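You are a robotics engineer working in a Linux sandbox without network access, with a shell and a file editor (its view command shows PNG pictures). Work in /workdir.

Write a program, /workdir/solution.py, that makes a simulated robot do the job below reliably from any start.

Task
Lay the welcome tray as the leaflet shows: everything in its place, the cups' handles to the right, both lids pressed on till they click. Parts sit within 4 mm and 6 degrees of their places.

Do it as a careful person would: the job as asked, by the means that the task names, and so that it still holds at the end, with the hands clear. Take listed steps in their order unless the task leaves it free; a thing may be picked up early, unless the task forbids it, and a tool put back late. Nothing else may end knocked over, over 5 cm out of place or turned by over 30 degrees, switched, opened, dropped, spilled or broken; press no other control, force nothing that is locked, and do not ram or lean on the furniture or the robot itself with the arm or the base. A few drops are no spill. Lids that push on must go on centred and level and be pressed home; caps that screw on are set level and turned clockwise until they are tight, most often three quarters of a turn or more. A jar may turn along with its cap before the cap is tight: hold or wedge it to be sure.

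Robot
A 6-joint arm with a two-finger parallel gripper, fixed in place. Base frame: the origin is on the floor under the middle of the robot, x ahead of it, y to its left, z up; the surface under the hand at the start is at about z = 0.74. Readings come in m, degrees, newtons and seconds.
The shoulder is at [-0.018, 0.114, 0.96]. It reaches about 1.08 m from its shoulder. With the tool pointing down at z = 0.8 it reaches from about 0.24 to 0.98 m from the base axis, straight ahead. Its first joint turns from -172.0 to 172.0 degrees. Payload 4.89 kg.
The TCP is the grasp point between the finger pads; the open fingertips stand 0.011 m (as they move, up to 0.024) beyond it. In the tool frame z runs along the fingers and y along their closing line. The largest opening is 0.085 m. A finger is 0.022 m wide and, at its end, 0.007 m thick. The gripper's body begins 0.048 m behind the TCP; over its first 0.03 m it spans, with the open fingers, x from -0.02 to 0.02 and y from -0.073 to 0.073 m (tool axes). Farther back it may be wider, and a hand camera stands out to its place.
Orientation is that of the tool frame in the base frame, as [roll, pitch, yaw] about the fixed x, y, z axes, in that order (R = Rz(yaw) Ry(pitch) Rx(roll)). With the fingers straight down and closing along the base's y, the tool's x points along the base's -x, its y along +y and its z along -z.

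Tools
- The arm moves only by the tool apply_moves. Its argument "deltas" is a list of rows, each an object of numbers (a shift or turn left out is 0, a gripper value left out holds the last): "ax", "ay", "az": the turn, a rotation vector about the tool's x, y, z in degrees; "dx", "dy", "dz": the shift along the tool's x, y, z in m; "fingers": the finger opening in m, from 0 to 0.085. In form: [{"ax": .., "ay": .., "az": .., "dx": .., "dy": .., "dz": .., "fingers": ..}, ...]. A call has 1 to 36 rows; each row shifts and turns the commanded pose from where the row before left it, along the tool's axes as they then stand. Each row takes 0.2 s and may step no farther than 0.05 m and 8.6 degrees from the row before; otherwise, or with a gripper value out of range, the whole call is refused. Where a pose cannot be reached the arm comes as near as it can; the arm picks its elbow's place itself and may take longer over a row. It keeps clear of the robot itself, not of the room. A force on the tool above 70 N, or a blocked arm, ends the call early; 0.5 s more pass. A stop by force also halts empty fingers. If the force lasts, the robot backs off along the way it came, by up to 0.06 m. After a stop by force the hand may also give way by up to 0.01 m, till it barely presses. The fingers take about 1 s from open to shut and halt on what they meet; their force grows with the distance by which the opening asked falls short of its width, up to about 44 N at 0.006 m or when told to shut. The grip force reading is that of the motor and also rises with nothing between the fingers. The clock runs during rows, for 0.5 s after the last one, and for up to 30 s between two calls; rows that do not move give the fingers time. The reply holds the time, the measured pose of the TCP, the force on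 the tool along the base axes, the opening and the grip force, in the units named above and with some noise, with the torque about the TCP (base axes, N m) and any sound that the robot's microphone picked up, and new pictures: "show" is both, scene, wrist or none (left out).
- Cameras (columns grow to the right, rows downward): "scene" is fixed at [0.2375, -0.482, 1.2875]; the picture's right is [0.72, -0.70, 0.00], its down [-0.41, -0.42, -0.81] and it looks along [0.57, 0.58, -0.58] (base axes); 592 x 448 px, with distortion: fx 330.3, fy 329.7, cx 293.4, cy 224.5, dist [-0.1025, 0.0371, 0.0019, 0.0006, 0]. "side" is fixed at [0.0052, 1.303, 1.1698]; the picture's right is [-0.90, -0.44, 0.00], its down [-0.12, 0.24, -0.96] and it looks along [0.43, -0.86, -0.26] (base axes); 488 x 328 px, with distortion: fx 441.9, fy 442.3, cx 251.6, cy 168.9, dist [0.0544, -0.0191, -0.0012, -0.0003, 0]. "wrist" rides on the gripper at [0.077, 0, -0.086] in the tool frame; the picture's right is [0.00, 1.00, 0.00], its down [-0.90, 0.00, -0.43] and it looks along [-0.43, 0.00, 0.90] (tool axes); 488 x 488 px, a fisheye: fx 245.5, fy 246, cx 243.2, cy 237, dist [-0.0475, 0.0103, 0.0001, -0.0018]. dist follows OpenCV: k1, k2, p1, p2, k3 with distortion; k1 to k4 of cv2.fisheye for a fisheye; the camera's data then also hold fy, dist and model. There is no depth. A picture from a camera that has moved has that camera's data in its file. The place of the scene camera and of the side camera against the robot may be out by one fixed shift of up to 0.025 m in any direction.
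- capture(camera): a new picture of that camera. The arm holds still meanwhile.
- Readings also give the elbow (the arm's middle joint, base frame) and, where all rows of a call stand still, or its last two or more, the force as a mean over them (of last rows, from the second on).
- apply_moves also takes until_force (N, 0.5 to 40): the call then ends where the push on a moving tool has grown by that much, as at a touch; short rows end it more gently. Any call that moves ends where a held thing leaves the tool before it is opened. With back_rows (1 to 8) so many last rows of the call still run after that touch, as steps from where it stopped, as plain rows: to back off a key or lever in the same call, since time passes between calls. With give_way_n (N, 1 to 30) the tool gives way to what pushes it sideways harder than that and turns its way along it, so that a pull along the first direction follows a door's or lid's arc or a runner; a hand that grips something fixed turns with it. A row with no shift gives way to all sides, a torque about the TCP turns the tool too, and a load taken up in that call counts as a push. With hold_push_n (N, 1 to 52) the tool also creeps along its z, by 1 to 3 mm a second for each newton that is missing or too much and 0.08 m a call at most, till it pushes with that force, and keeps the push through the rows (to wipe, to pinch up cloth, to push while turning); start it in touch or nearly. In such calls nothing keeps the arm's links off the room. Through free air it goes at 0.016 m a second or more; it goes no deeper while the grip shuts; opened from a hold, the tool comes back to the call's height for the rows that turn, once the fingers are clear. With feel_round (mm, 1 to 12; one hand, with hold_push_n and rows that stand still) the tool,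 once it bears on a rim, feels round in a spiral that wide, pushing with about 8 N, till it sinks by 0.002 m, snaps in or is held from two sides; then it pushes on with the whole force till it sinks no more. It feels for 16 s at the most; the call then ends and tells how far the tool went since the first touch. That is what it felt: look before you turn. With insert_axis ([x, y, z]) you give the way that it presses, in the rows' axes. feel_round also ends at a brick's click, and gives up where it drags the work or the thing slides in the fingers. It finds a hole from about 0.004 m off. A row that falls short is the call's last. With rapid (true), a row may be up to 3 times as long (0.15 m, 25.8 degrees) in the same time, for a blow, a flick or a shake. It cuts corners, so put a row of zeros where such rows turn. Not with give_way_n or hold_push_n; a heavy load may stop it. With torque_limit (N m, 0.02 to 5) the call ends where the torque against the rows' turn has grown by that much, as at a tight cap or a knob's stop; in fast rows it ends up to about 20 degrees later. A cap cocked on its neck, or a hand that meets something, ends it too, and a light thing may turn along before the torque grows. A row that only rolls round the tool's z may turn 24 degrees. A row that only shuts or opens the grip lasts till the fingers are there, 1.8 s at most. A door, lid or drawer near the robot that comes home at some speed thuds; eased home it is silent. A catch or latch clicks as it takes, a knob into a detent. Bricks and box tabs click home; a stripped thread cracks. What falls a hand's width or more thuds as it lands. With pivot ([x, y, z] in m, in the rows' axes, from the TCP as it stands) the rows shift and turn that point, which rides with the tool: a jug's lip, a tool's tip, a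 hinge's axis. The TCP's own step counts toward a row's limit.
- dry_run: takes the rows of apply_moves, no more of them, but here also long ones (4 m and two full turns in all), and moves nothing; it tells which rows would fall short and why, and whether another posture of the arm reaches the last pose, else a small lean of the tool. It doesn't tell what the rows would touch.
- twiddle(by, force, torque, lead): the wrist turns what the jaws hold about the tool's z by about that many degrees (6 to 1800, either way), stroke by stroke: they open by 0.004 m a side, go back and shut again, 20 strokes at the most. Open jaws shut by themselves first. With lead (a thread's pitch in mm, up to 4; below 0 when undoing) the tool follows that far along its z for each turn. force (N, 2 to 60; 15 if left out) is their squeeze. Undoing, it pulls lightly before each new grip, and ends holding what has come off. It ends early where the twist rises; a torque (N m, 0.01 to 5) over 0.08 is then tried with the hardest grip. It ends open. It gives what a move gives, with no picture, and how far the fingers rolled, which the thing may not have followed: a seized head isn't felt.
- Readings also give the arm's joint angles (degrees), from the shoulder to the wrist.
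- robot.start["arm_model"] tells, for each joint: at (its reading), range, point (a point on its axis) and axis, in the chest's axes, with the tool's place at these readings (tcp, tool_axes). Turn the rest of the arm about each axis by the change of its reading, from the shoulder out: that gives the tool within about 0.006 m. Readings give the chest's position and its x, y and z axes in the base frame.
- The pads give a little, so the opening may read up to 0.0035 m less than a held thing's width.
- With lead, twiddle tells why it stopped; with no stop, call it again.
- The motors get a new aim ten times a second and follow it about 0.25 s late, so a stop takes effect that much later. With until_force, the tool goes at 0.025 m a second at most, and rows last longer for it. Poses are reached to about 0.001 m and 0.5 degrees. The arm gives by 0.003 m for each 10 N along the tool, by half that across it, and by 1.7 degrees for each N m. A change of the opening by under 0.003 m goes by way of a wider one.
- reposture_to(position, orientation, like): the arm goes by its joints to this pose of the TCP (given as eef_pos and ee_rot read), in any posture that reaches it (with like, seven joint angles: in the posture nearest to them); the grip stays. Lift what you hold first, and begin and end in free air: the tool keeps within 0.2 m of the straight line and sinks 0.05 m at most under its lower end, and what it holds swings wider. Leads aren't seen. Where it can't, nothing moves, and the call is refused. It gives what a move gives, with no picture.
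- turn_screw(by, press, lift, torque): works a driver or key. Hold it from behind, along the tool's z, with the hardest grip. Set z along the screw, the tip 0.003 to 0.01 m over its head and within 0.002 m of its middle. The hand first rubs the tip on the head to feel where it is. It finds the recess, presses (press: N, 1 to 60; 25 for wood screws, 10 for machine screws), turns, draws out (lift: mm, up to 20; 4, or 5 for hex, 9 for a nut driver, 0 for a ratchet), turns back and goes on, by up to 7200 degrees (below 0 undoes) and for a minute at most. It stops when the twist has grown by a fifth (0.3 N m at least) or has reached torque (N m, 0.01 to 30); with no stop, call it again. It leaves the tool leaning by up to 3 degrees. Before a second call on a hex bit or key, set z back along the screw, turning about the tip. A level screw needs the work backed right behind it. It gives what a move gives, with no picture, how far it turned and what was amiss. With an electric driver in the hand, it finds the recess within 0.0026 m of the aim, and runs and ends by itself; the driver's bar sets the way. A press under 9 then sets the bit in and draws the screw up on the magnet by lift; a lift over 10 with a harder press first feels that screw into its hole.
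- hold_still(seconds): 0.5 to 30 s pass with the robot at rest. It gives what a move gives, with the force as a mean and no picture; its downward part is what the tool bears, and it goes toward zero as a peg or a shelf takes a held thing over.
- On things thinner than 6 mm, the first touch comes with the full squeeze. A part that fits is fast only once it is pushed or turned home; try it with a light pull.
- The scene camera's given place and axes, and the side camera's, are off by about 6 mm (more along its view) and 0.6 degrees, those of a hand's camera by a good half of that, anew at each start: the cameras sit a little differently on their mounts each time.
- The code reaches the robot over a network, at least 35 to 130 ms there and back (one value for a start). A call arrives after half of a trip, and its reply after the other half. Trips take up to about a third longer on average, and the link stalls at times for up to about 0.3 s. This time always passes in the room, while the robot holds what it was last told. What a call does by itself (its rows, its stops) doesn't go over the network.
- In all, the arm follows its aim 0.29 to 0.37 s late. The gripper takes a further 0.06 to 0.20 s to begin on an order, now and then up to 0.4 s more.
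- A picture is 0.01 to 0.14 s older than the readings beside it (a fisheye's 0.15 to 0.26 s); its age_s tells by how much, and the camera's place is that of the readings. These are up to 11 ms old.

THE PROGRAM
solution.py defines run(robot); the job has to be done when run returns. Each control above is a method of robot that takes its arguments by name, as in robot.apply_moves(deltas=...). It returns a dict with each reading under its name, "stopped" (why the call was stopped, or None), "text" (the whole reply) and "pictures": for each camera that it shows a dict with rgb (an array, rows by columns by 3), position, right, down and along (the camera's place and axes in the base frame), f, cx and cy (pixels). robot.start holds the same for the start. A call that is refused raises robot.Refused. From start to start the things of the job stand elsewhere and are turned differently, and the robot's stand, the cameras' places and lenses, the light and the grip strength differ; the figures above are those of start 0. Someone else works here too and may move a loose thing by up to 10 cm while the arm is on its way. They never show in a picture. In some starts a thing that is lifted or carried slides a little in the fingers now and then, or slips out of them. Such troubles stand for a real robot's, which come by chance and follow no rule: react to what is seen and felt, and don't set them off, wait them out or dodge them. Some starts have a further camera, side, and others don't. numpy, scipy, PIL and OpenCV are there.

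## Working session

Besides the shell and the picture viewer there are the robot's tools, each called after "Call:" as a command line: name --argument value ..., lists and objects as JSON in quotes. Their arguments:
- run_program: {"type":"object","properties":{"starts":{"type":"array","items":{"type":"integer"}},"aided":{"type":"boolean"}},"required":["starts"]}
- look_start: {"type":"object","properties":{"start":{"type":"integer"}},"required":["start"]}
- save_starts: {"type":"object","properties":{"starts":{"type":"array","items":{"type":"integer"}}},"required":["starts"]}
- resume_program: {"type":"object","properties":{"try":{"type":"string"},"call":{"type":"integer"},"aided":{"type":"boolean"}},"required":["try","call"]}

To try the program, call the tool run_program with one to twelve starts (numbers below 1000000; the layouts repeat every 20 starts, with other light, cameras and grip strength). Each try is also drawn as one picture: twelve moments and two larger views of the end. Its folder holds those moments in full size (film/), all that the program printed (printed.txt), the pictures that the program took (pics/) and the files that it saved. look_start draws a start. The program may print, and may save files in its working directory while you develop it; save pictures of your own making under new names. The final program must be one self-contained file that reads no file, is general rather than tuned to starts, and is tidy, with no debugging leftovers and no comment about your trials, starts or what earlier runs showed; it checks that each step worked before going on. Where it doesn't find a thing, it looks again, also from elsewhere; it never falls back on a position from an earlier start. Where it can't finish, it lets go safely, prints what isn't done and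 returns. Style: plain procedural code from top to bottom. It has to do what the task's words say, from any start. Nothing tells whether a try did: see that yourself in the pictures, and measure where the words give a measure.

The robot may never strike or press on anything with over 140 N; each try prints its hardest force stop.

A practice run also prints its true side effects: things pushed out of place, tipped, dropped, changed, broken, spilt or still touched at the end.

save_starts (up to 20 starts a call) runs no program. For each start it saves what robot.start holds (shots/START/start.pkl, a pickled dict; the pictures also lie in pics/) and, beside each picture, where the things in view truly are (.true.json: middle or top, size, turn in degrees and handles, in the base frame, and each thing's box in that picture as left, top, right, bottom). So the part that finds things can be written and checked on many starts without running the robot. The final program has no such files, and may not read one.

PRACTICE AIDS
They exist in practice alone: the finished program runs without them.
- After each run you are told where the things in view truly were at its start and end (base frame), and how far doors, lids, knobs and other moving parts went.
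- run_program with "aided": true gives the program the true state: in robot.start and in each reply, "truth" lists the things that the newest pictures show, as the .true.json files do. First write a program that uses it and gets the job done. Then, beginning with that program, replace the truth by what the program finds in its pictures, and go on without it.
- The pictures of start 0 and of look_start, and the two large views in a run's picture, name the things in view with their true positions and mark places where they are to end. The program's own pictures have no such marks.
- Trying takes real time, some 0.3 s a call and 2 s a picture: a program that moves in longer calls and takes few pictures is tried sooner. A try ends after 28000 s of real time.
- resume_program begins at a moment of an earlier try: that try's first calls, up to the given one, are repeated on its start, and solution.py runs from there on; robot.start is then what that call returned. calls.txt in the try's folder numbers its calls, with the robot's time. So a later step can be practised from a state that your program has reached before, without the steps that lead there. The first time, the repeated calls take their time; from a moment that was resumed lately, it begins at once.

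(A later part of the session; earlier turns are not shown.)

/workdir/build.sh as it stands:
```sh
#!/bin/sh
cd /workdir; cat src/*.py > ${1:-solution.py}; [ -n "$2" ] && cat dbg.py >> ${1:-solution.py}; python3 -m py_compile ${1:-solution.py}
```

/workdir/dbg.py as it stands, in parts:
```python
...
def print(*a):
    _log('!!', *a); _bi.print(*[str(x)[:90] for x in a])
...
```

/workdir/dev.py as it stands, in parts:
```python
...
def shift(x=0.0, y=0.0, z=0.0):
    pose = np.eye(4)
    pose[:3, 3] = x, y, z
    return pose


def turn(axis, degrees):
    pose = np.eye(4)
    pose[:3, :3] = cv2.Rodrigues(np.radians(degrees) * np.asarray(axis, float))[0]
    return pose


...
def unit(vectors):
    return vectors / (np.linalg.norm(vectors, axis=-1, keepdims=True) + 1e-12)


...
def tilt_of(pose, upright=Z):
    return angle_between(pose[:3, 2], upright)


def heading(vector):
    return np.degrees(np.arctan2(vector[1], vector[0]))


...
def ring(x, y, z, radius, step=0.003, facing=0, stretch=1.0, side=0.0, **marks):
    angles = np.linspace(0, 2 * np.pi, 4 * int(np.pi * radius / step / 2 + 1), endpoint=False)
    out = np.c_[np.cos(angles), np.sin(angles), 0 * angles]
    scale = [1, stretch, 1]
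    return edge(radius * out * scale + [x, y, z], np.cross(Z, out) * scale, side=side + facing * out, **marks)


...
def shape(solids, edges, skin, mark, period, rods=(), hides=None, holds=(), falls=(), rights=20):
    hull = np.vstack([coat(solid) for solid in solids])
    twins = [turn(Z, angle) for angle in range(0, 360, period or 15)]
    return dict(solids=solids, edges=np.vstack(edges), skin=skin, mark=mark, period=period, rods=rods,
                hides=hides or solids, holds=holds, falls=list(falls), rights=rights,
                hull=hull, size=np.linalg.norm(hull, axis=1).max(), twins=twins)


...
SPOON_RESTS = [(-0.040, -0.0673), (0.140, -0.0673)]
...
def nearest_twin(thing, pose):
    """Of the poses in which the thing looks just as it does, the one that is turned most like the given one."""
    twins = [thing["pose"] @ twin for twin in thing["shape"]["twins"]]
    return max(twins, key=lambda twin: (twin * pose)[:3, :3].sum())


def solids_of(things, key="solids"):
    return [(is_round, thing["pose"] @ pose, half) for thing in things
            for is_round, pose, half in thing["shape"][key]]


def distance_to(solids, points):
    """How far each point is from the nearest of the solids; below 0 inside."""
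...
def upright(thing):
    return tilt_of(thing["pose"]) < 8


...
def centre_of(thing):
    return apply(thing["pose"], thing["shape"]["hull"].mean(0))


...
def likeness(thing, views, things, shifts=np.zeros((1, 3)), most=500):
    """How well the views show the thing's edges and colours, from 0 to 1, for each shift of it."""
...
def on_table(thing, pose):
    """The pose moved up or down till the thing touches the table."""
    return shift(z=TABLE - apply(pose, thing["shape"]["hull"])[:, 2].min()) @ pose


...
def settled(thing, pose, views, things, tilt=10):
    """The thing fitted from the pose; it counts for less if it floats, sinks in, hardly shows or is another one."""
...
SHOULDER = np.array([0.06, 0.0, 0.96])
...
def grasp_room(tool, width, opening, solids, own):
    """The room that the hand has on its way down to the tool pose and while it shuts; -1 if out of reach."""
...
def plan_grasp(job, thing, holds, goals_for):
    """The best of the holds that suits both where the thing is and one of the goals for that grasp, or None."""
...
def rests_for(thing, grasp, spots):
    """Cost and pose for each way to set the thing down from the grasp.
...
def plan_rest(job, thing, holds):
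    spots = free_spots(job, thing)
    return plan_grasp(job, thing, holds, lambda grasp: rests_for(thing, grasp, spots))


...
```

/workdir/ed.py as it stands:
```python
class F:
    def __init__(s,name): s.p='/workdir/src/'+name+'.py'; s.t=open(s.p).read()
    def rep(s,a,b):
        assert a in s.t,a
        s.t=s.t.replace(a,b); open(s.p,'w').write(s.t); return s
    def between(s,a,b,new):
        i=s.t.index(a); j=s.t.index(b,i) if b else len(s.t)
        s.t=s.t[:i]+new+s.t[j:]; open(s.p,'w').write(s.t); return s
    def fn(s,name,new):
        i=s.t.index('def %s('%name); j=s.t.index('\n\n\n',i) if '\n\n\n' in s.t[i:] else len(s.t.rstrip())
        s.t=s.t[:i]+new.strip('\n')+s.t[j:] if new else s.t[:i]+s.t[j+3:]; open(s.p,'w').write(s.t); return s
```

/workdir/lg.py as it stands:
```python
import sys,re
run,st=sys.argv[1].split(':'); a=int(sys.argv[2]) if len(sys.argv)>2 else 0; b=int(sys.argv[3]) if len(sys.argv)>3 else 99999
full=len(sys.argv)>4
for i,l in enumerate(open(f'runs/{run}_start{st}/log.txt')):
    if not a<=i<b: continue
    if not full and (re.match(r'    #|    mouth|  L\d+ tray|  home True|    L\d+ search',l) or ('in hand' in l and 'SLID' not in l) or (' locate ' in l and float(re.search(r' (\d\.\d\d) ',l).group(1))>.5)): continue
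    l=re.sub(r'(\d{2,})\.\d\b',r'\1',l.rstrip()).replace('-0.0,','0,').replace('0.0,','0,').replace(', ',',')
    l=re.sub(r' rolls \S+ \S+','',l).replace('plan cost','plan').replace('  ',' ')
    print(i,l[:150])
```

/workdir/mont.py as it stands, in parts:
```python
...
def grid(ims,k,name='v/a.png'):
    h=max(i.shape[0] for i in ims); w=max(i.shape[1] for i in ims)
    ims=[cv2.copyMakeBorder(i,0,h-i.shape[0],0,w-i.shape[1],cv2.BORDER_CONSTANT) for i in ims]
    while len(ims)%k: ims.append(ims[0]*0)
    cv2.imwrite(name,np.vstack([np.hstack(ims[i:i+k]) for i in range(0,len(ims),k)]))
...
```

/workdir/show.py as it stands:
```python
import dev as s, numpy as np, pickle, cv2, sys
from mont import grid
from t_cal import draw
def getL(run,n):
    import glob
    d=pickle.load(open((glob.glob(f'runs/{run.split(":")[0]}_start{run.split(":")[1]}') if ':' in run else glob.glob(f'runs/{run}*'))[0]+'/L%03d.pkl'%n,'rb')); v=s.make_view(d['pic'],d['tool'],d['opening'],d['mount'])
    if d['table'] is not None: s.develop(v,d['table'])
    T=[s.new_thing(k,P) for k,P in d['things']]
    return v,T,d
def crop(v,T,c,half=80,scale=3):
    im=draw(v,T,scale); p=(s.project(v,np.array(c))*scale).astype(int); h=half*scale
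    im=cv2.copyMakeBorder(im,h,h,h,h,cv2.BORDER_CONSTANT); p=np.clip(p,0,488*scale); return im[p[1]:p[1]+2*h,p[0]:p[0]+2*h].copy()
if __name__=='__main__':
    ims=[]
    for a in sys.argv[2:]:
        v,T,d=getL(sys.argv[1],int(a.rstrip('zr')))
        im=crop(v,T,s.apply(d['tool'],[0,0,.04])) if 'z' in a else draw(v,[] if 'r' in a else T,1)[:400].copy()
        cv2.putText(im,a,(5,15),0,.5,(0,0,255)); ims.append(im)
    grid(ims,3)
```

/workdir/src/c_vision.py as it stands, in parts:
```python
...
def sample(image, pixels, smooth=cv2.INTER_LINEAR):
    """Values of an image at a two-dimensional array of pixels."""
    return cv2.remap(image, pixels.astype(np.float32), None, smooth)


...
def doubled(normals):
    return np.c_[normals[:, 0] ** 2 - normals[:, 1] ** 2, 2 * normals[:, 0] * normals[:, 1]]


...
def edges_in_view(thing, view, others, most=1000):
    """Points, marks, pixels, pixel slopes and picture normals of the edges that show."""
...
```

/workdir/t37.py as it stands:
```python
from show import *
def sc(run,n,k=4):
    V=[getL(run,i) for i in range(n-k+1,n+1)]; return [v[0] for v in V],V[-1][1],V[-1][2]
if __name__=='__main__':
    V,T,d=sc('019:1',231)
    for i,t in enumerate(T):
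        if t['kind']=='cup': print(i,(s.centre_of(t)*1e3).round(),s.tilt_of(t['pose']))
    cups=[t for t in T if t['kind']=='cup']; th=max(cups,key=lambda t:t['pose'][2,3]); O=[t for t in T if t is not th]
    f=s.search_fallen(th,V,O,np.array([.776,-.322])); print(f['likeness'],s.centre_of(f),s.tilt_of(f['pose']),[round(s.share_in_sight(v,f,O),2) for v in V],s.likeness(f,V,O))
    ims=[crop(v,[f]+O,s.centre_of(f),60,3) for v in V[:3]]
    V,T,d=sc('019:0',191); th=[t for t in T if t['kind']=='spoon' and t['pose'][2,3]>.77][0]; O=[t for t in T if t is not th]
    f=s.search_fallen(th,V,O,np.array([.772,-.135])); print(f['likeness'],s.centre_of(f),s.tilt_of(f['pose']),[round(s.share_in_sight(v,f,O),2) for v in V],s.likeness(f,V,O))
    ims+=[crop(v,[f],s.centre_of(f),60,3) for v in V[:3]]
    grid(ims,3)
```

View /workdir/v/a.png

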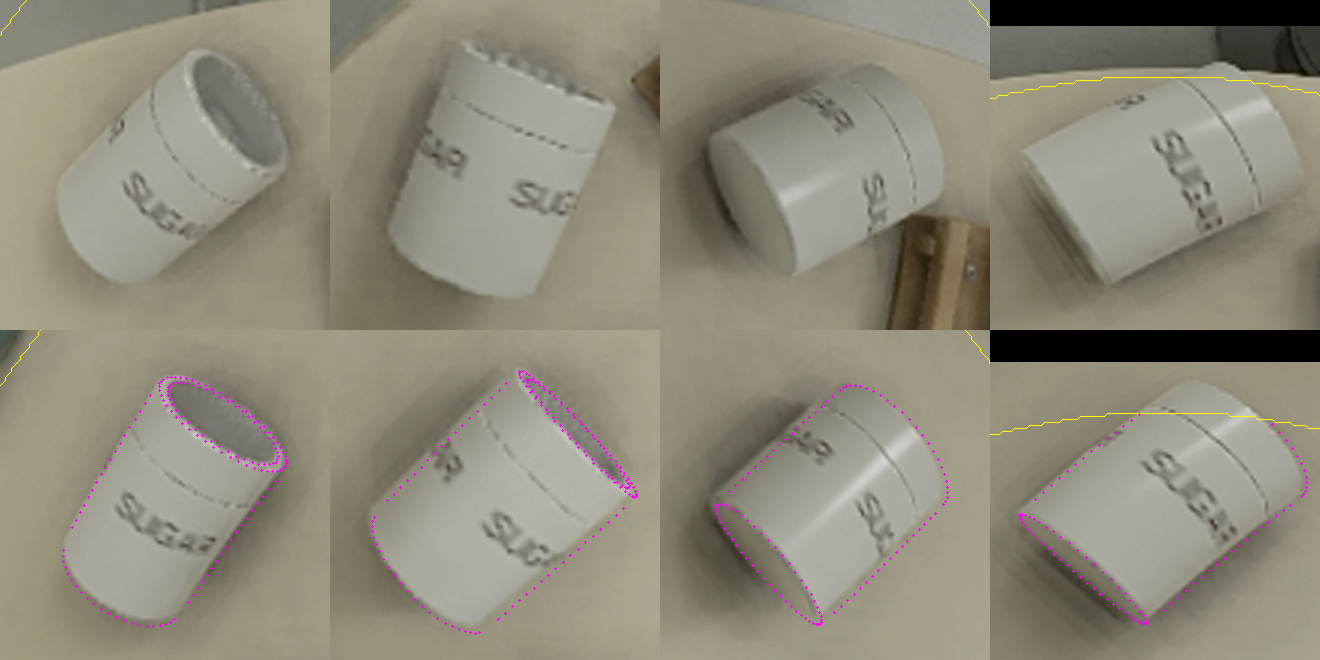

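```bash
cd /workdir && export OMP_NUM_THREADS=1 OPENBLAS_NUM_THREADS=1 && cat > t51.py <<'E'
from t37 import *
def parts(u,V,O):
    E=[];K=[]
    for v in V:
        e,px,sl,nr=s.edges_in_view(u,v,[]); g=s.sample(v['grain'],px[None])[0]; E.append(((g*s.doubled(nr)).sum(1)*e[:,6]).sum()/e[:,6].sum())
    return np.round(E,2)
for run,n,kind in (('020:10',91,'sugar'),('020:10',105,'sugar'),('020:10',119,'sugar'),('020:10',133,'sugar')):
    V,T,d=sc(run,n); t=[t for t in T if kind in t['kind']][0]; O=[o for o in T if o is not t]
    a=s.settled(t,t['pose'],V,O); b=s.settled(t,a['pose']@s.shift(z=.06)@s.turn(s.X,180),V,O)
    print(n,'true %.3f'%a['likeness'],parts(a,V,O),'flipped %.3f'%b['likeness'],parts(b,V,O))
ims=[crop(v,[u],s.centre_of(u),55,3) for u in (a,b) for v in V]; grid(ims,4)
E
python3 t51.py
```

```text
91 true 0.797 [0.78 0.62 0.64 0.74] flipped 0.803 [0.81 0.69 0.6  0.74]
105 true 0.793 [0.78 0.65 0.62 0.78] flipped 0.799 [0.81 0.73 0.58 0.76]
119 true 0.798 [0.75 0.64 0.66 0.75] flipped 0.805 [0.78 0.72 0.62 0.73]
133 true 0.782 [0.72 0.64 0.62 0.74] flipped 0.791 [0.77 0.72 0.58 0.73]
```

View /workdir/v/a.png

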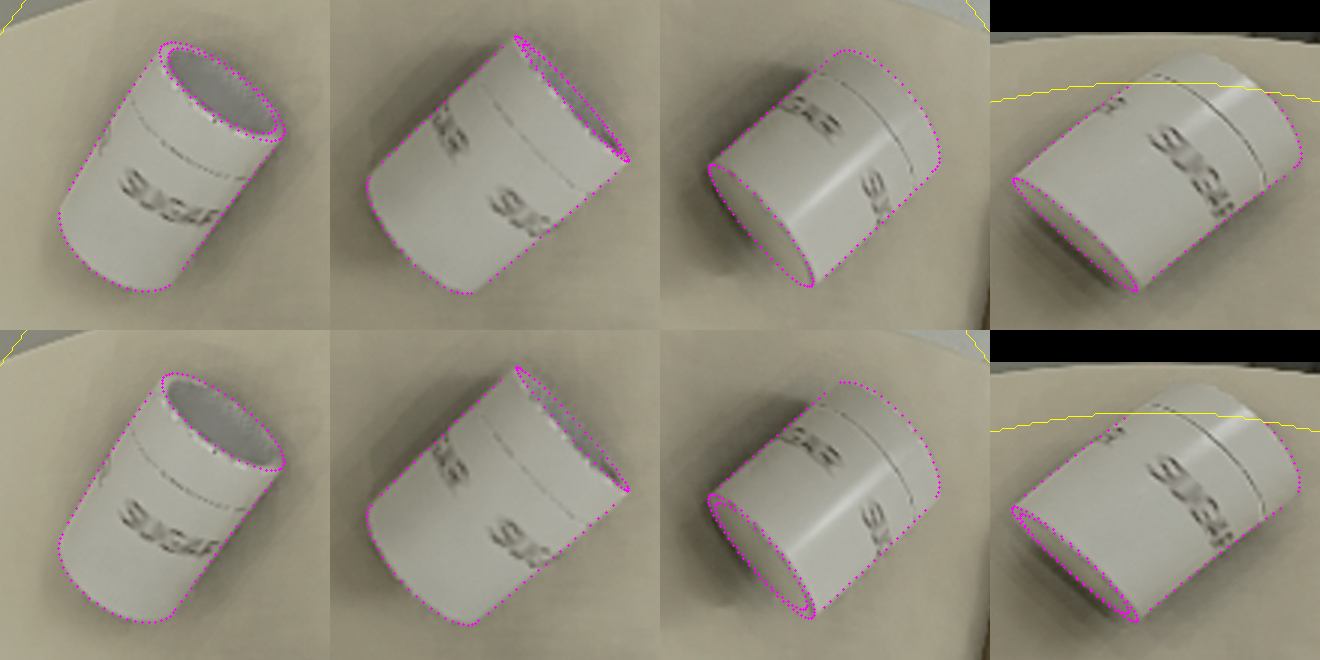

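```bash
cd /workdir && export OMP_NUM_THREADS=1 OPENBLAS_NUM_THREADS=1 && grep -h "FOUND True .* canister tilt [6-9][0-9] " runs/0{19,20}_start*/log.txt -H | cut -c1-100 | sed 's/runs.//;s/.log.txt//' | grep -v start10; cat > t52.py <<'E'
from t37 import *
def prof(t,V,Z):
    out=[]
    for z in Z:
        u=dict(t,shape=dict(t['shape'],edges=s.ring(0,0,z,.024,facing=1),rods=[])); a=b=0
        for v in V:
            e,px,sl,nr=s.edges_in_view(u,v,[])
            if len(e): g=s.sample(v['grain'],px[None])[0]; a+=(g*s.doubled(nr)).sum(); b+=len(e)
        out.append(a/b)
    return np.array(out)
if __name__=='__main__':
  import re,glob
  Z=np.arange(8,54,2)/1e3; print((Z*1e3).round()); ims=[]
  for r in sorted(glob.glob('runs/0[12][90]_start*/log.txt')):
    run=r[5:8]+':'+r.split('start')[1].split('/')[0]; k=0
    for m in re.finditer(r'L(\d+) FOUND True (\w+ canister) tilt ([6-9]\d) ',open(r).read()):
        k+=1
        if k>2: break
        V,T,d=sc(run,int(m[1])); t=[t for t in getL(run,int(m[1])+1)[1] if t['kind']==m[2]][0]
        print(run,m[1],m[2][:3],' '.join('%2.0f'%(100*x) for x in prof(t,V,Z)))
        if 'cof' in m[2]: ims+=[crop(v,[],s.centre_of(t),55,3) for v in V]
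  grid(ims[:8],4)
E
python3 t52.py
```

```text
019_start1:  L176 FOUND True coffee canister tilt 89 [613.1, -246.1, 763.3] moved [24.0
019_start3:  L127 FOUND True sugar canister tilt 90 [459.4, -488.6, 763.9] moved [27.2,
019_start6:  L162 FOUND True coffee canister tilt 90 [806.7, -305.8, 762.4] moved [50.8
020_start16:  L91 FOUND True sugar canister tilt 89 [475.5, -447.7, 763.9] moved [2.8, 
020_start17:  L56 FOUND True coffee canister tilt 89 [527.2, -450.4, 762.9] moved [39.0
020_start18:  L75 FOUND True coffee canister tilt 90 [649.8, -461.9, 763.3] moved [1.5,
020_start18:  L82 FOUND True coffee canister tilt 89 [646.2, -457.2, 762.7] moved [-5.0
020_start18:  L96 FOUND True coffee canister tilt 90 [608.4, -412.0, 763.1] moved [-3.7
[ 8. 10. 12. 14. 16. 18. 20. 22. 24. 26. 28. 30. 32. 34. 36. 38. 40. 42.
 44. 46. 48. 50. 52.]
019:1 176 cof -10 -11 -11 -13 -14 -16 -17 -17 -12 20 40 12  1 40 33 -7 -17 -14  6 19  8 -19 -20
019:3 127 sug -8 -5 -5 -3 -2 -3 -4 -5 -3 21 44 22  9 22 32 -1 -3 -4 18 43 39 -2 -6
019:6 162 cof -13 -13 -14 -13 -11 -12 -13 -14 -8 30 31  1 -15 27 38  4 -11 -10  7  6  6 -8 -9
020:10 77 sug -4 -3 20 42 34  1  0  3 22 40  6 11 38 43 10  3  3  2  1  2  2  1  3
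020:10 91 sug -7 -8 13 35 25 -3 -3 -2 20 33  0  9 36 39  8 -1 -3 -3 -2 -0 -1 -3 -2
020:16 91 sug -5 -6 -5 -4 -3 -3 -2 -2 -0 22 44 25  5 16 36  7 -1 -2 15 29 26  3  2
020:17 56 cof -9 -10 -11 -11 -10 -11 -11 -10 -8 27 45 17 -7 33 36  2 -10 -8 17 14  9 -8 -9
020:18 75 cof -6 -6 -5 -5 -6 -5 -5 -5 -2 28 47 24  8 42 43  6  0  0 31 33 20  2  0
020:18 82 cof -11 -10  9 27 25 -3 -12 -3 33 39  8 14 38 26 -2 -9 -11 -12 -11 -13 -14 -15 -15
```

View /workdir/v/a.png

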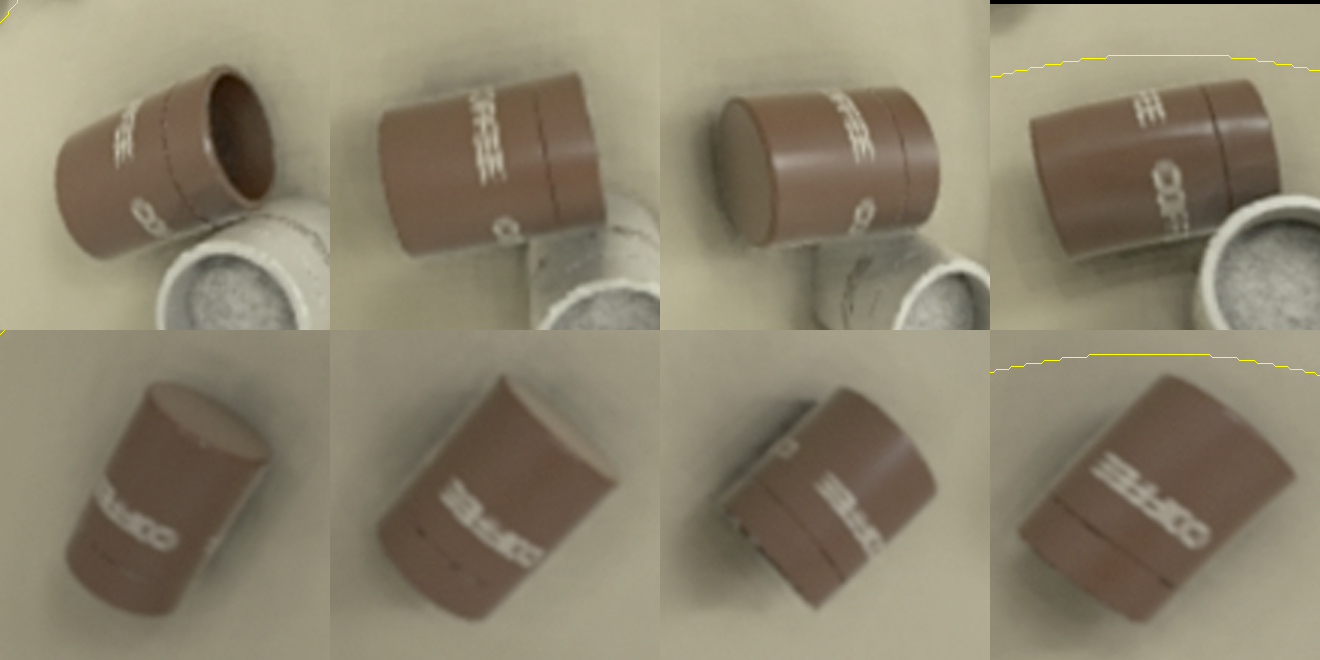

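```bash
cd /workdir && export OMP_NUM_THREADS=1 OPENBLAS_NUM_THREADS=1 && cat > e9.py <<'E'
from ed import F
F('d_find').rep('''def search_fallen(''','''def seam_is_at_foot(canister, views, things):
    """A canister's ends look much alike, but a seam runs round it near its top."""
    seams = [dict(canister["shape"], edges=ring(0, 0, z, 0.024, facing=1), rods=[]) for z in (0.046, 0.014)]
    at_top, at_foot = (likeness(dict(canister, shape=seam), views, things)[0] for seam in seams)
    return at_foot > at_top + 0.1


def search_fallen(''').rep('''    best["pose"] = nearest_twin(best, thing["home"])''','''    if "canister" in thing["kind"] and seam_is_at_foot(best, views, things):
        best["pose"] = best["pose"] @ shift(z=0.06) @ turn(Y, 180)
    best["pose"] = nearest_twin(best, thing["home"])''')
E
PYTHONPATH=. python3 e9.py; ./build.sh dev.py; cat > t53.py <<'E'
from t37 import *
import re,glob
for r in sorted(glob.glob('runs/0[12][690]_start*/log.txt')):
    run=r[5:8]+':'+r.split('start')[1].split('/')[0]; k=0
    for m in re.finditer(r'L(\d+) FOUND True (\w+ canister) tilt (\d+) ',open(r).read()):
        k+=1
        if k>4: break
        V,T,d=sc(run,int(m[1])); T=getL(run,int(m[1])+1)[1]; t=[t for t in T if t['kind']==m[2]][0]; O=[o for o in T if o is not t]
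        L=[s.likeness(dict(t,shape=dict(t['shape'],edges=s.ring(0,0,z,.024,facing=1),rods=[])),V,O)[0] for z in (.046,.014)]
        a=s.settled(t,t['pose'],V,O); b=s.settled(t,a['pose']@s.shift(z=.06)@s.turn(s.X,180),V,O)
        print(run,m[1],m[2][:3],'tilt',m[3],'seam top %.2f foot %.2f'%tuple(L),'like %.2f flipped %.2f'%(a['likeness'],b['likeness']))
E
python3 t53.py
```

```text
019:1 176 cof tilt 89 seam top 0.40 foot 0.00 like 0.77 flipped 0.74
019:1 189 sug tilt 0 seam top 0.44 foot 0.68 like 0.80 flipped 0.77
019:1 238 cof tilt 0 seam top 0.52 foot 0.53 like 0.77 flipped 0.73
019:3 108 cof tilt 0 seam top 0.64 foot 0.58 like 0.81 flipped 0.77
019:3 127 sug tilt 90 seam top 0.62 foot 0.12 like 0.80 flipped 0.77
019:3 134 sug tilt 0 seam top 0.44 foot 0.63 like 0.78 flipped 0.75
019:4 113 sug tilt 0 seam top 0.49 foot 0.75 like 0.84 flipped 0.80
019:6 162 cof tilt 90 seam top 0.28 foot 0.00 like 0.73 flipped 0.72
019:6 169 cof tilt 0 seam top 0.51 foot 0.53 like 0.74 flipped 0.70
020:10 77 sug tilt 89 seam top 0.24 foot 0.63 like 0.80 flipped 0.78
020:10 84 sug tilt 179 seam top 0.75 foot 0.46 like 0.79 flipped 0.69
020:10 91 sug tilt 90 seam top 0.20 foot 0.58 like 0.80 flipped 0.80
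020:10 98 sug tilt 179 seam top 0.76 foot 0.47 like 0.81 flipped 0.71
020:16 91 sug tilt 89 seam top 0.53 foot 0.11 like 0.81 flipped 0.79
020:16 98 sug tilt 0 seam top 0.46 foot 0.73 like 0.80 flipped 0.76
020:17 56 cof tilt 89 seam top 0.38 foot 0.00 like 0.77 flipped 0.77
020:17 63 cof tilt 0 seam top 0.54 foot 0.53 like 0.78 flipped 0.74
020:17 74 sug tilt 0 seam top 0.49 foot 0.74 like 0.81 flipped 0.78
020:18 75 cof tilt 90 seam top 0.54 foot 0.06 like 0.78 flipped 0.77
020:18 82 cof tilt 89 seam top 0.00 foot 0.49 like 0.78 flipped 0.78
020:18 89 cof tilt 179 seam top 0.58 foot 0.50 like 0.77 flipped 0.71
020:18 96 cof tilt 90 seam top 0.49 foot 0.15 like 0.78 flipped 0.76
020:7 101 cof tilt 0 seam top 0.53 foot 0.49 like 0.78 flipped 0.74
```

```bash
cd /workdir && export OMP_NUM_THREADS=1 OPENBLAS_NUM_THREADS=1 && cat > e10.py <<'E'
from ed import F
F('d_find').rep('if "canister" in thing["kind"] and seam_is','if "canister" in thing["kind"] and abs(best["pose"][2, 2]) < 0.5 and seam_is')
F('d_find').rep("A canister's ends look much alike","A lying canister's ends look much alike")
F('g_handle').rep('def rests_for(thing, grasp, spots):','def rests_for(thing, grasp, spots, tray):')
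F('g_handle').rep('rests_for(thing, grasp, spots))','rests_for(thing, grasp, spots, job["tray"]))')
F('g_handle').rep('''    Upright is best. Else it is left lying or upside down, pointing at the robot, so that the hand can lean to it.
''','''    Best is upright and turned like the tray. Else it is left lying or upside down, pointing at the robot,
    so that the hand can lean to it.
''').rep('''                extra = 0 if righted else 24 + 200 * height + 4 * unit(spot - SHOULDER) @ rest[:3, :3] @ length
''','''                if righted:
                    extra = 2 * (shape["period"] == 360) * (1 - rest[:3, 0] @ tray["pose"][:3, 0])
                else:
                    extra = 28 + 200 * height + 4 * unit(spot - SHOULDER) @ rest[:3, :3] @ length
''')
F('g_handle').rep('''        room, opening = max((grasp_room(tool, width, width + gap, solids, own), width + gap) for gap in (0.009, 0.016))
''','''        openings = width + np.array([0.005, 0.009, 0.016])
        room, opening = max((grasp_room(tool, width, opening, solids, own), opening) for opening in openings)
''')
F('b_models').rep('for bite, cost in ((0.005, 0), (0.003, 0.9))','for bite, cost in ((0.005, 0), (0.003, 0.9), (0.0005, 3))')
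E
PYTHONPATH=. python3 e10.py; ./build.sh dev.py; cat > t54.py <<'E'
from t37 import *
import time
def mkjob(run,n):
    v,T,d=getL(run,n); T0=getL(run,13)[1]; pl=[t['pose'][:2,3] for t in T0 if t['kind']!='leaflet']
    return dict(things=T,held=None,area=(np.min(pl,0),np.max(pl,0)),tray=T[0]),v
def desc(t,p): return 'NONE' if not p else 'cost %.1f lean %.0f>%.0f at %s open %.3f goal tilt %.0f yaw %.0f %s'%(p['cost'],s.tilt_of(t['pose']@p['grasp'],-s.Z),s.tilt_of(p['goal']@p['grasp'],-s.Z),(p['grasp'][:3,3]*1e3).round(),p['opening'],s.tilt_of(p['goal']),s.heading(p['goal'][:,0]),(p['goal'][:3,3]*1e3).round())
if __name__=='__main__':
  ims=[]
  for key in sys.argv[1:]:
    run,n=key.rsplit(':',1); job,v=mkjob(run,int(n)); T=job['things']
    for t in T:
        if t['kind']=='spoon' and s.distance_to(s.solids_of([T[0]]),t['pose'][None,:3,3])[0]>.02:
            G=[(0,T[0]['pose']@s.shift(*s.SPOON_RESTS[1],.0215))]; P=t['pose']
            print(key,(t['pose'][:3,3]*1e3).round(),'tilt %.0f'%s.tilt_of(P),'direct:',desc(t,s.plan_grasp(job,t,t['shape']['holds'] if s.upright(t) else [],lambda g:G)))
            p=s.plan_rest(job,t,t['shape']['holds']); print('    aside:',desc(t,p))
            if p: t['pose']=s.on_table(t,p['goal']); print('    then:',desc(t,s.plan_grasp(job,t,t['shape']['holds'],lambda g:G))); t['pose']=P
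            last=t
    v=getL(run,int(n)-2)[0]; ims.append(crop(v,[t for t in T if 'spoon' in t['kind']],s.centre_of(last),80,3))
  grid(ims,3)
E
python3 lg.py 019:1 | sed -n '/STEP spoon/,$p' | grep "FOUND\|END"; python3 t54.py 020:5:192 020:12:150 019:1:$(python3 lg.py 019:1 | grep "FOUND True spoon" | tail -1 | sed 's/.* L\([0-9]*\) .*/\1/' | awk '{print $1+1}')
```

```text
375  L238 FOUND True coffee canister tilt 0 [660,-272,770] moved [5.0,-4.4,-2.0] truth err [0.3,0.6,0.0] tilt 0
382  L242 FOUND True spoon tilt 177 [489,-315,747] moved [-1.6,-19,-46] truth err [0.5,0.6,-1.7] tilt 180
408  L254 FOUND True divider tilt 90 [420,462,764] moved [-97,28,-0.4] truth err [0.6,0.5,-0.1] tilt 90
419  L265 FOUND True divider tilt 0 [395,565,767] moved [-1.3,1.2,-2.0] truth err [-0.8,0.4,0.0] tilt 0
456  L276 FOUND True divider tilt 89 [518,435,757] moved [0,0.1,0.8] truth err [0,-0.2,-1.0] tilt 90
463  L282 FOUND True divider tilt 89 [517,435,757] moved [-0.4,0.6,0.2] truth err [-0.4,-0.2,-0.8] tilt 90
470  L288 FOUND True divider tilt 89 [517,435,757] moved [-0.6,0.2,0.1] truth err [-0.5,-0.2,-0.6] tilt 90
477  L294 FOUND True divider tilt 88 [517,436,757] moved [0,0.4,-0.4] truth err [-0.2,0,-1.0] tilt 90
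484  L300 FOUND True divider tilt 88 [517,436,757] moved [-0.2,0.9,0.3] truth err [-0.3,0,-0.7] tilt 90
491  L306 FOUND True divider tilt 89 [517,436,757] moved [0,0.3,0.1] truth err [-0.2,0.2,-0.6] tilt 90
498  L312 FOUND True divider tilt 88 [517,435,757] moved [-0.2,0.3,-0.4] truth err [-0.1,-0.1,-1.0] tilt 90
505  L318 FOUND True divider tilt 89 [517,435,757] moved [-0.4,0.1,0.2] truth err [-0.3,-0.1,-0.8] tilt 90
514  L324 FOUND True divider tilt 91 [511,430,757] moved [-5.7,-5.3,-0.0] truth err [-1.1,0.3,-0.8] tilt 90
534  L334 FOUND True lid tilt 0 [506,-201,749] moved [7.3,-23,-53]
561  L342 FOUND True spoon tilt 149 [498,-337,754] moved [9.2,5.0,-53] truth err [1.7,3.6,-3.6] tilt 152
584  L347 FOUND True divider tilt 88 [505,424,757] moved [-7.2,-5.7,0.2] truth err [-0.5,0.8,-0.6] tilt 90
607  L356 FOUND True divider tilt 92 [506,410,757] moved [2.3,-13,-5.1] truth err [0.6,0.3,-0.9] tilt 90
614  L362 FOUND True divider tilt 89 [506,407,757] moved [0.3,-3.2,0.2] truth err [-0.1,0.4,-0.7] tilt 90
626  L370 FOUND True divider tilt 0 [653,-246,767] moved [-1.4,2.2,-2.0] truth err [-0.1,0,0.0] tilt 180
632  L376 FOUND True divider tilt 0 [654,-246,767] moved [0.2,0.2,0.0] truth err [0.2,-0.2,0.0] tilt 180
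638  L382 FOUND True divider tilt 89 [632,-224,740] moved [-21,22,-26] truth err [0.3,0.5,-1.1] tilt 90
645  L388 FOUND True divider tilt 89 [630,-222,741] moved [-2.0,2.4,0.3] truth err [0.3,-0.2,-0.8] tilt 90
652  L394 FOUND True divider tilt 89 [627,-219,741] moved [-2.8,3.1,-0.2] truth err [0.5,-0.2,-1.0] tilt 90
659  L400 FOUND True divider tilt 89 [623,-216,741] moved [-4.1,2.7,-0.0] truth err [0.5,-0.6,-1.0] tilt 90
666  L406 FOUND True divider tilt 89 [620,-212,740] moved [-2.9,4.2,-0.2] truth err [0.7,-0.2,-1.1] tilt 90
707  L414 FOUND True yellow pack tilt 0 [670,95,788] moved [-0.6,-0.1,0.3] truth err [0.4,0.6,0.3] tilt 0
710 END calls 1768 looks 414 cpu 1433
020:5:192 [ 714. -169.  740.] tilt 0 direct: cost 9.9 lean 23>23 at [  0. -12.  27.] open 0.028 goal tilt 0 yaw -92 [560.  15. 762.]
    aside: cost 3.1 lean 0>0 at [  0. -21.  26.] open 0.028 goal tilt 0 yaw -90 [ 700. -163.  742.]
    then: cost 2.5 lean 0>0 at [  0. -26.  26.] open 0.028 goal tilt 0 yaw -92 [560.  15. 762.]
020:12:150 [ 501. -268.  744.] tilt 0 direct: NONE
    aside: NONE
020:12:150 [ 483. -292.  750.] tilt 0 direct: cost 4.6 lean 0>0 at [  0. -26.  29.] open 0.017 goal tilt 0 yaw -96 [539. -21. 761.]
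    aside: cost 4.3 lean 0>0 at [  0. -21.  29.] open 0.017 goal tilt 0 yaw -90 [ 572. -389.  742.]
    then: cost 2.5 lean 0>0 at [  0. -26.  26.] open 0.028 goal tilt 0 yaw -96 [539. -21. 761.]
019:1:343 [ 481. -316.  752.] tilt 177 direct: NONE
    aside: NONE
019:1:343 [ 489. -340.  757.] tilt 149 direct: NONE
    aside: NONE
```

View /workdir/v/a.png

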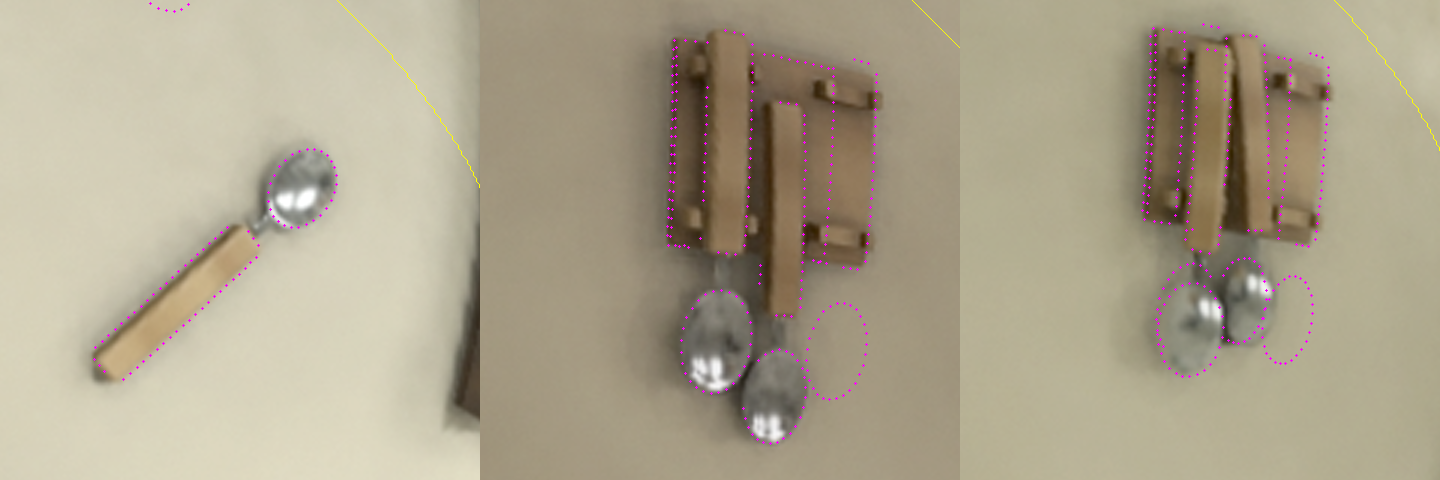

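```bash
cd /workdir && ls && wc -l src/*.py && cat build.sh && cat t_plan.py && cat t_det.py
```

```text
__pycache__
build.sh
cal1.py
collect.py
cols.pkl
dbg.py
dev.py
dev2.py
drops.py
ds19.py
e1.py
e10.py
e2.py
e3.py
e4.py
e5.py
e6.py
e7.py
e8.py
e9.py
ed.py
fitted.pkl
geo.py
harn_arm.py
harn_drop.py
harn_inj.py
k0.npy
lg.py
lib0.py
mont.py
mounts.pkl
pics
runs
shots
show.py
solution.py
src
src_014
src_019
start0
stats.py
t1.py
t10.py
t11.py
t12.py
t13.py
t14.py
t15.py
t16.py
t17.py
t18.py
t19.py
t2.py
t20.py
t21.py
t22.py
t23.py
t24.py
t25.py
t26.py
t27.py
t28.py
t29.py
t3.py
t30.py
t31.py
t32.py
t33.py
t34.py
t35.py
t36.py
t37.py
t38.py
t39.py
t4.py
t40.py
t41.py
t42.py
t43.py
t44.py
t45.py
t46.py
t47.py
t48.py
t49.py
t5.py
t50.py
t51.py
t52.py
t53.py
t54.py
t6.py
t7.py
t8.py
t9.py
t_cal.py
t_col.py
t_det.py
t_fit.py
t_plan.py
tomo.py
v
   68 src/a_head.py
  391 src/b_models.py
  241 src/c_vision.py
  249 src/d_find.py
  195 src/e_arm.py
   59 src/f_survey.py
  356 src/g_handle.py
  156 src/h_run.py
 1715 total
#!/bin/sh
cd /workdir; cat src/*.py > ${1:-solution.py}; [ -n "$2" ] && cat dbg.py >> ${1:-solution.py}; python3 -m py_compile ${1:-solution.py}
import dev2 as s, numpy as np, pickle, time, sys
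def scene(i):
    T=[s.new_thing(k,P) for k,P in pickle.load(open(f'v/det{i}.pkl','rb'))]
    pl=[t['pose'][:2,3] for t in T if t['kind']!='leaflet']
    for st in list(T): T+=[s.new_thing(st['kind'].split()[0],st['pose']@x) for x in st['shape'].get('slots',[])]
    return dict(things=T,held=None,area=(np.min(pl,0),np.max(pl,0)))
if __name__=='__main__':
  for i in eval(sys.argv[1]):
    job=scene(i); T=job['things']; out=[]; t0=time.time()
    steps=[dict(kind=k,on=on,place=p,depth=d,thing=None) for k,on,p,d in s.STEPS]
    for st in steps:
        base=next(t for t in T if t['kind']==st['on']); t=st['thing']=s.choose_part(job,st,steps); kind=st['kind']
        G=[(0,base['pose']@st['place']@w) for w in t['shape']['twins']]
        p=s.plan_grasp(job,t,[h for h in t["shape"]["holds"] if not h["probe"]],lambda g:G)
        out.append(kind[:2]+('NONE' if p is None else '%.1f'%p['cost']+('/%.0f'%l if (l:=s.angle_between(p['grasp'][:3,2],-s.Z))>1 else '')))
        t['base']=base; t['pose']=base['pose']@st['place']
    print(i,' '.join(out),'%.0fs'%(time.time()-t0),flush=True)
from t_cal import *
import sys
W=pickle.load(open('fitted.pkl','rb')); M=pickle.load(open('mounts.pkl','rb'))
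for i in eval(sys.argv[1]):
    V,tab=load(i); vs=[V[n] for n in NAMES[:6]]; t0=time.time(); R=[s.shift(z=s.TABLE)]
    tray=s.search('tray',[V[n] for n in ('s0','s5','s4')],[],(0.6,0),0.7)
    m=s.fit_mount([tray],[V[n] for n in ('s5','c0','c1','c2','s2','s0','s4')],np.eye(4),(7,5,3,2,1.5))
    for v in V.values(): s.mount_view(v,m)
    T=[tray]; out=['%.2f'%tray['likeness'],str((s.to_twist(s.inverse(M[i])@m)[:3]*1000).round(1))]
    for k in ['leaflet','red pack','green pack','yellow pack','cup','cup','coffee canister','sugar canister']+['milk']*4+['rack','lid','lid','divider stand','spoon stand']:
        t=s.search(k,vs,T,*((tray['pose'][:3,3]+[.33,0,0],.25) if k=='leaflet' else (tray['pose'][:3,3],.65)))
        tag=''
        if 'pose' in t:
            T.append(t)
            if 'slots' in t['shape']: k=k.split()[0]; P0=t['pose']@t['shape']['slots'][0]
            else: P0=t['pose']
            d=[(np.linalg.norm((P-P0)[:2,3]),P) for kk,P in W[i] if kk==k]
            if d:
                d,P=min(d,key=lambda a:a[0]); per=t['shape']['period']; a=s.heading(P0[:,0])-s.heading(P[:,0])
                tag='' if k=='milk' and d>.05 else '' if d<0.003 and (not per or abs((a+per/2)%per-per/2)<4) else '!%.0f/%.0f'%(d*1000,s.wrap(a))
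        out.append('%s%.2f%s'%(k[:2],t['likeness'],tag))
    t1=time.time(); m2=s.fit_mount([t for t in T if t['likeness']>.6],[V[n] for n in NAMES[:9]],m,(3,2,1.5)); d=s.to_twist(s.inverse(m)@m2); out+=[str((d[:3]*1000).round(1)),str(np.degrees(d[3:]).round(2)),'%.0fs'%(time.time()-t1)]
    pickle.dump(m2,open(f'v/m{i}.pkl','wb'))
    print(i,' '.join(out),'%.0fs'%(time.time()-t0),flush=True)
    pickle.dump([(t['kind'],t['pose']) for t in T],open(f'v/det{i}.pkl','wb'))
```

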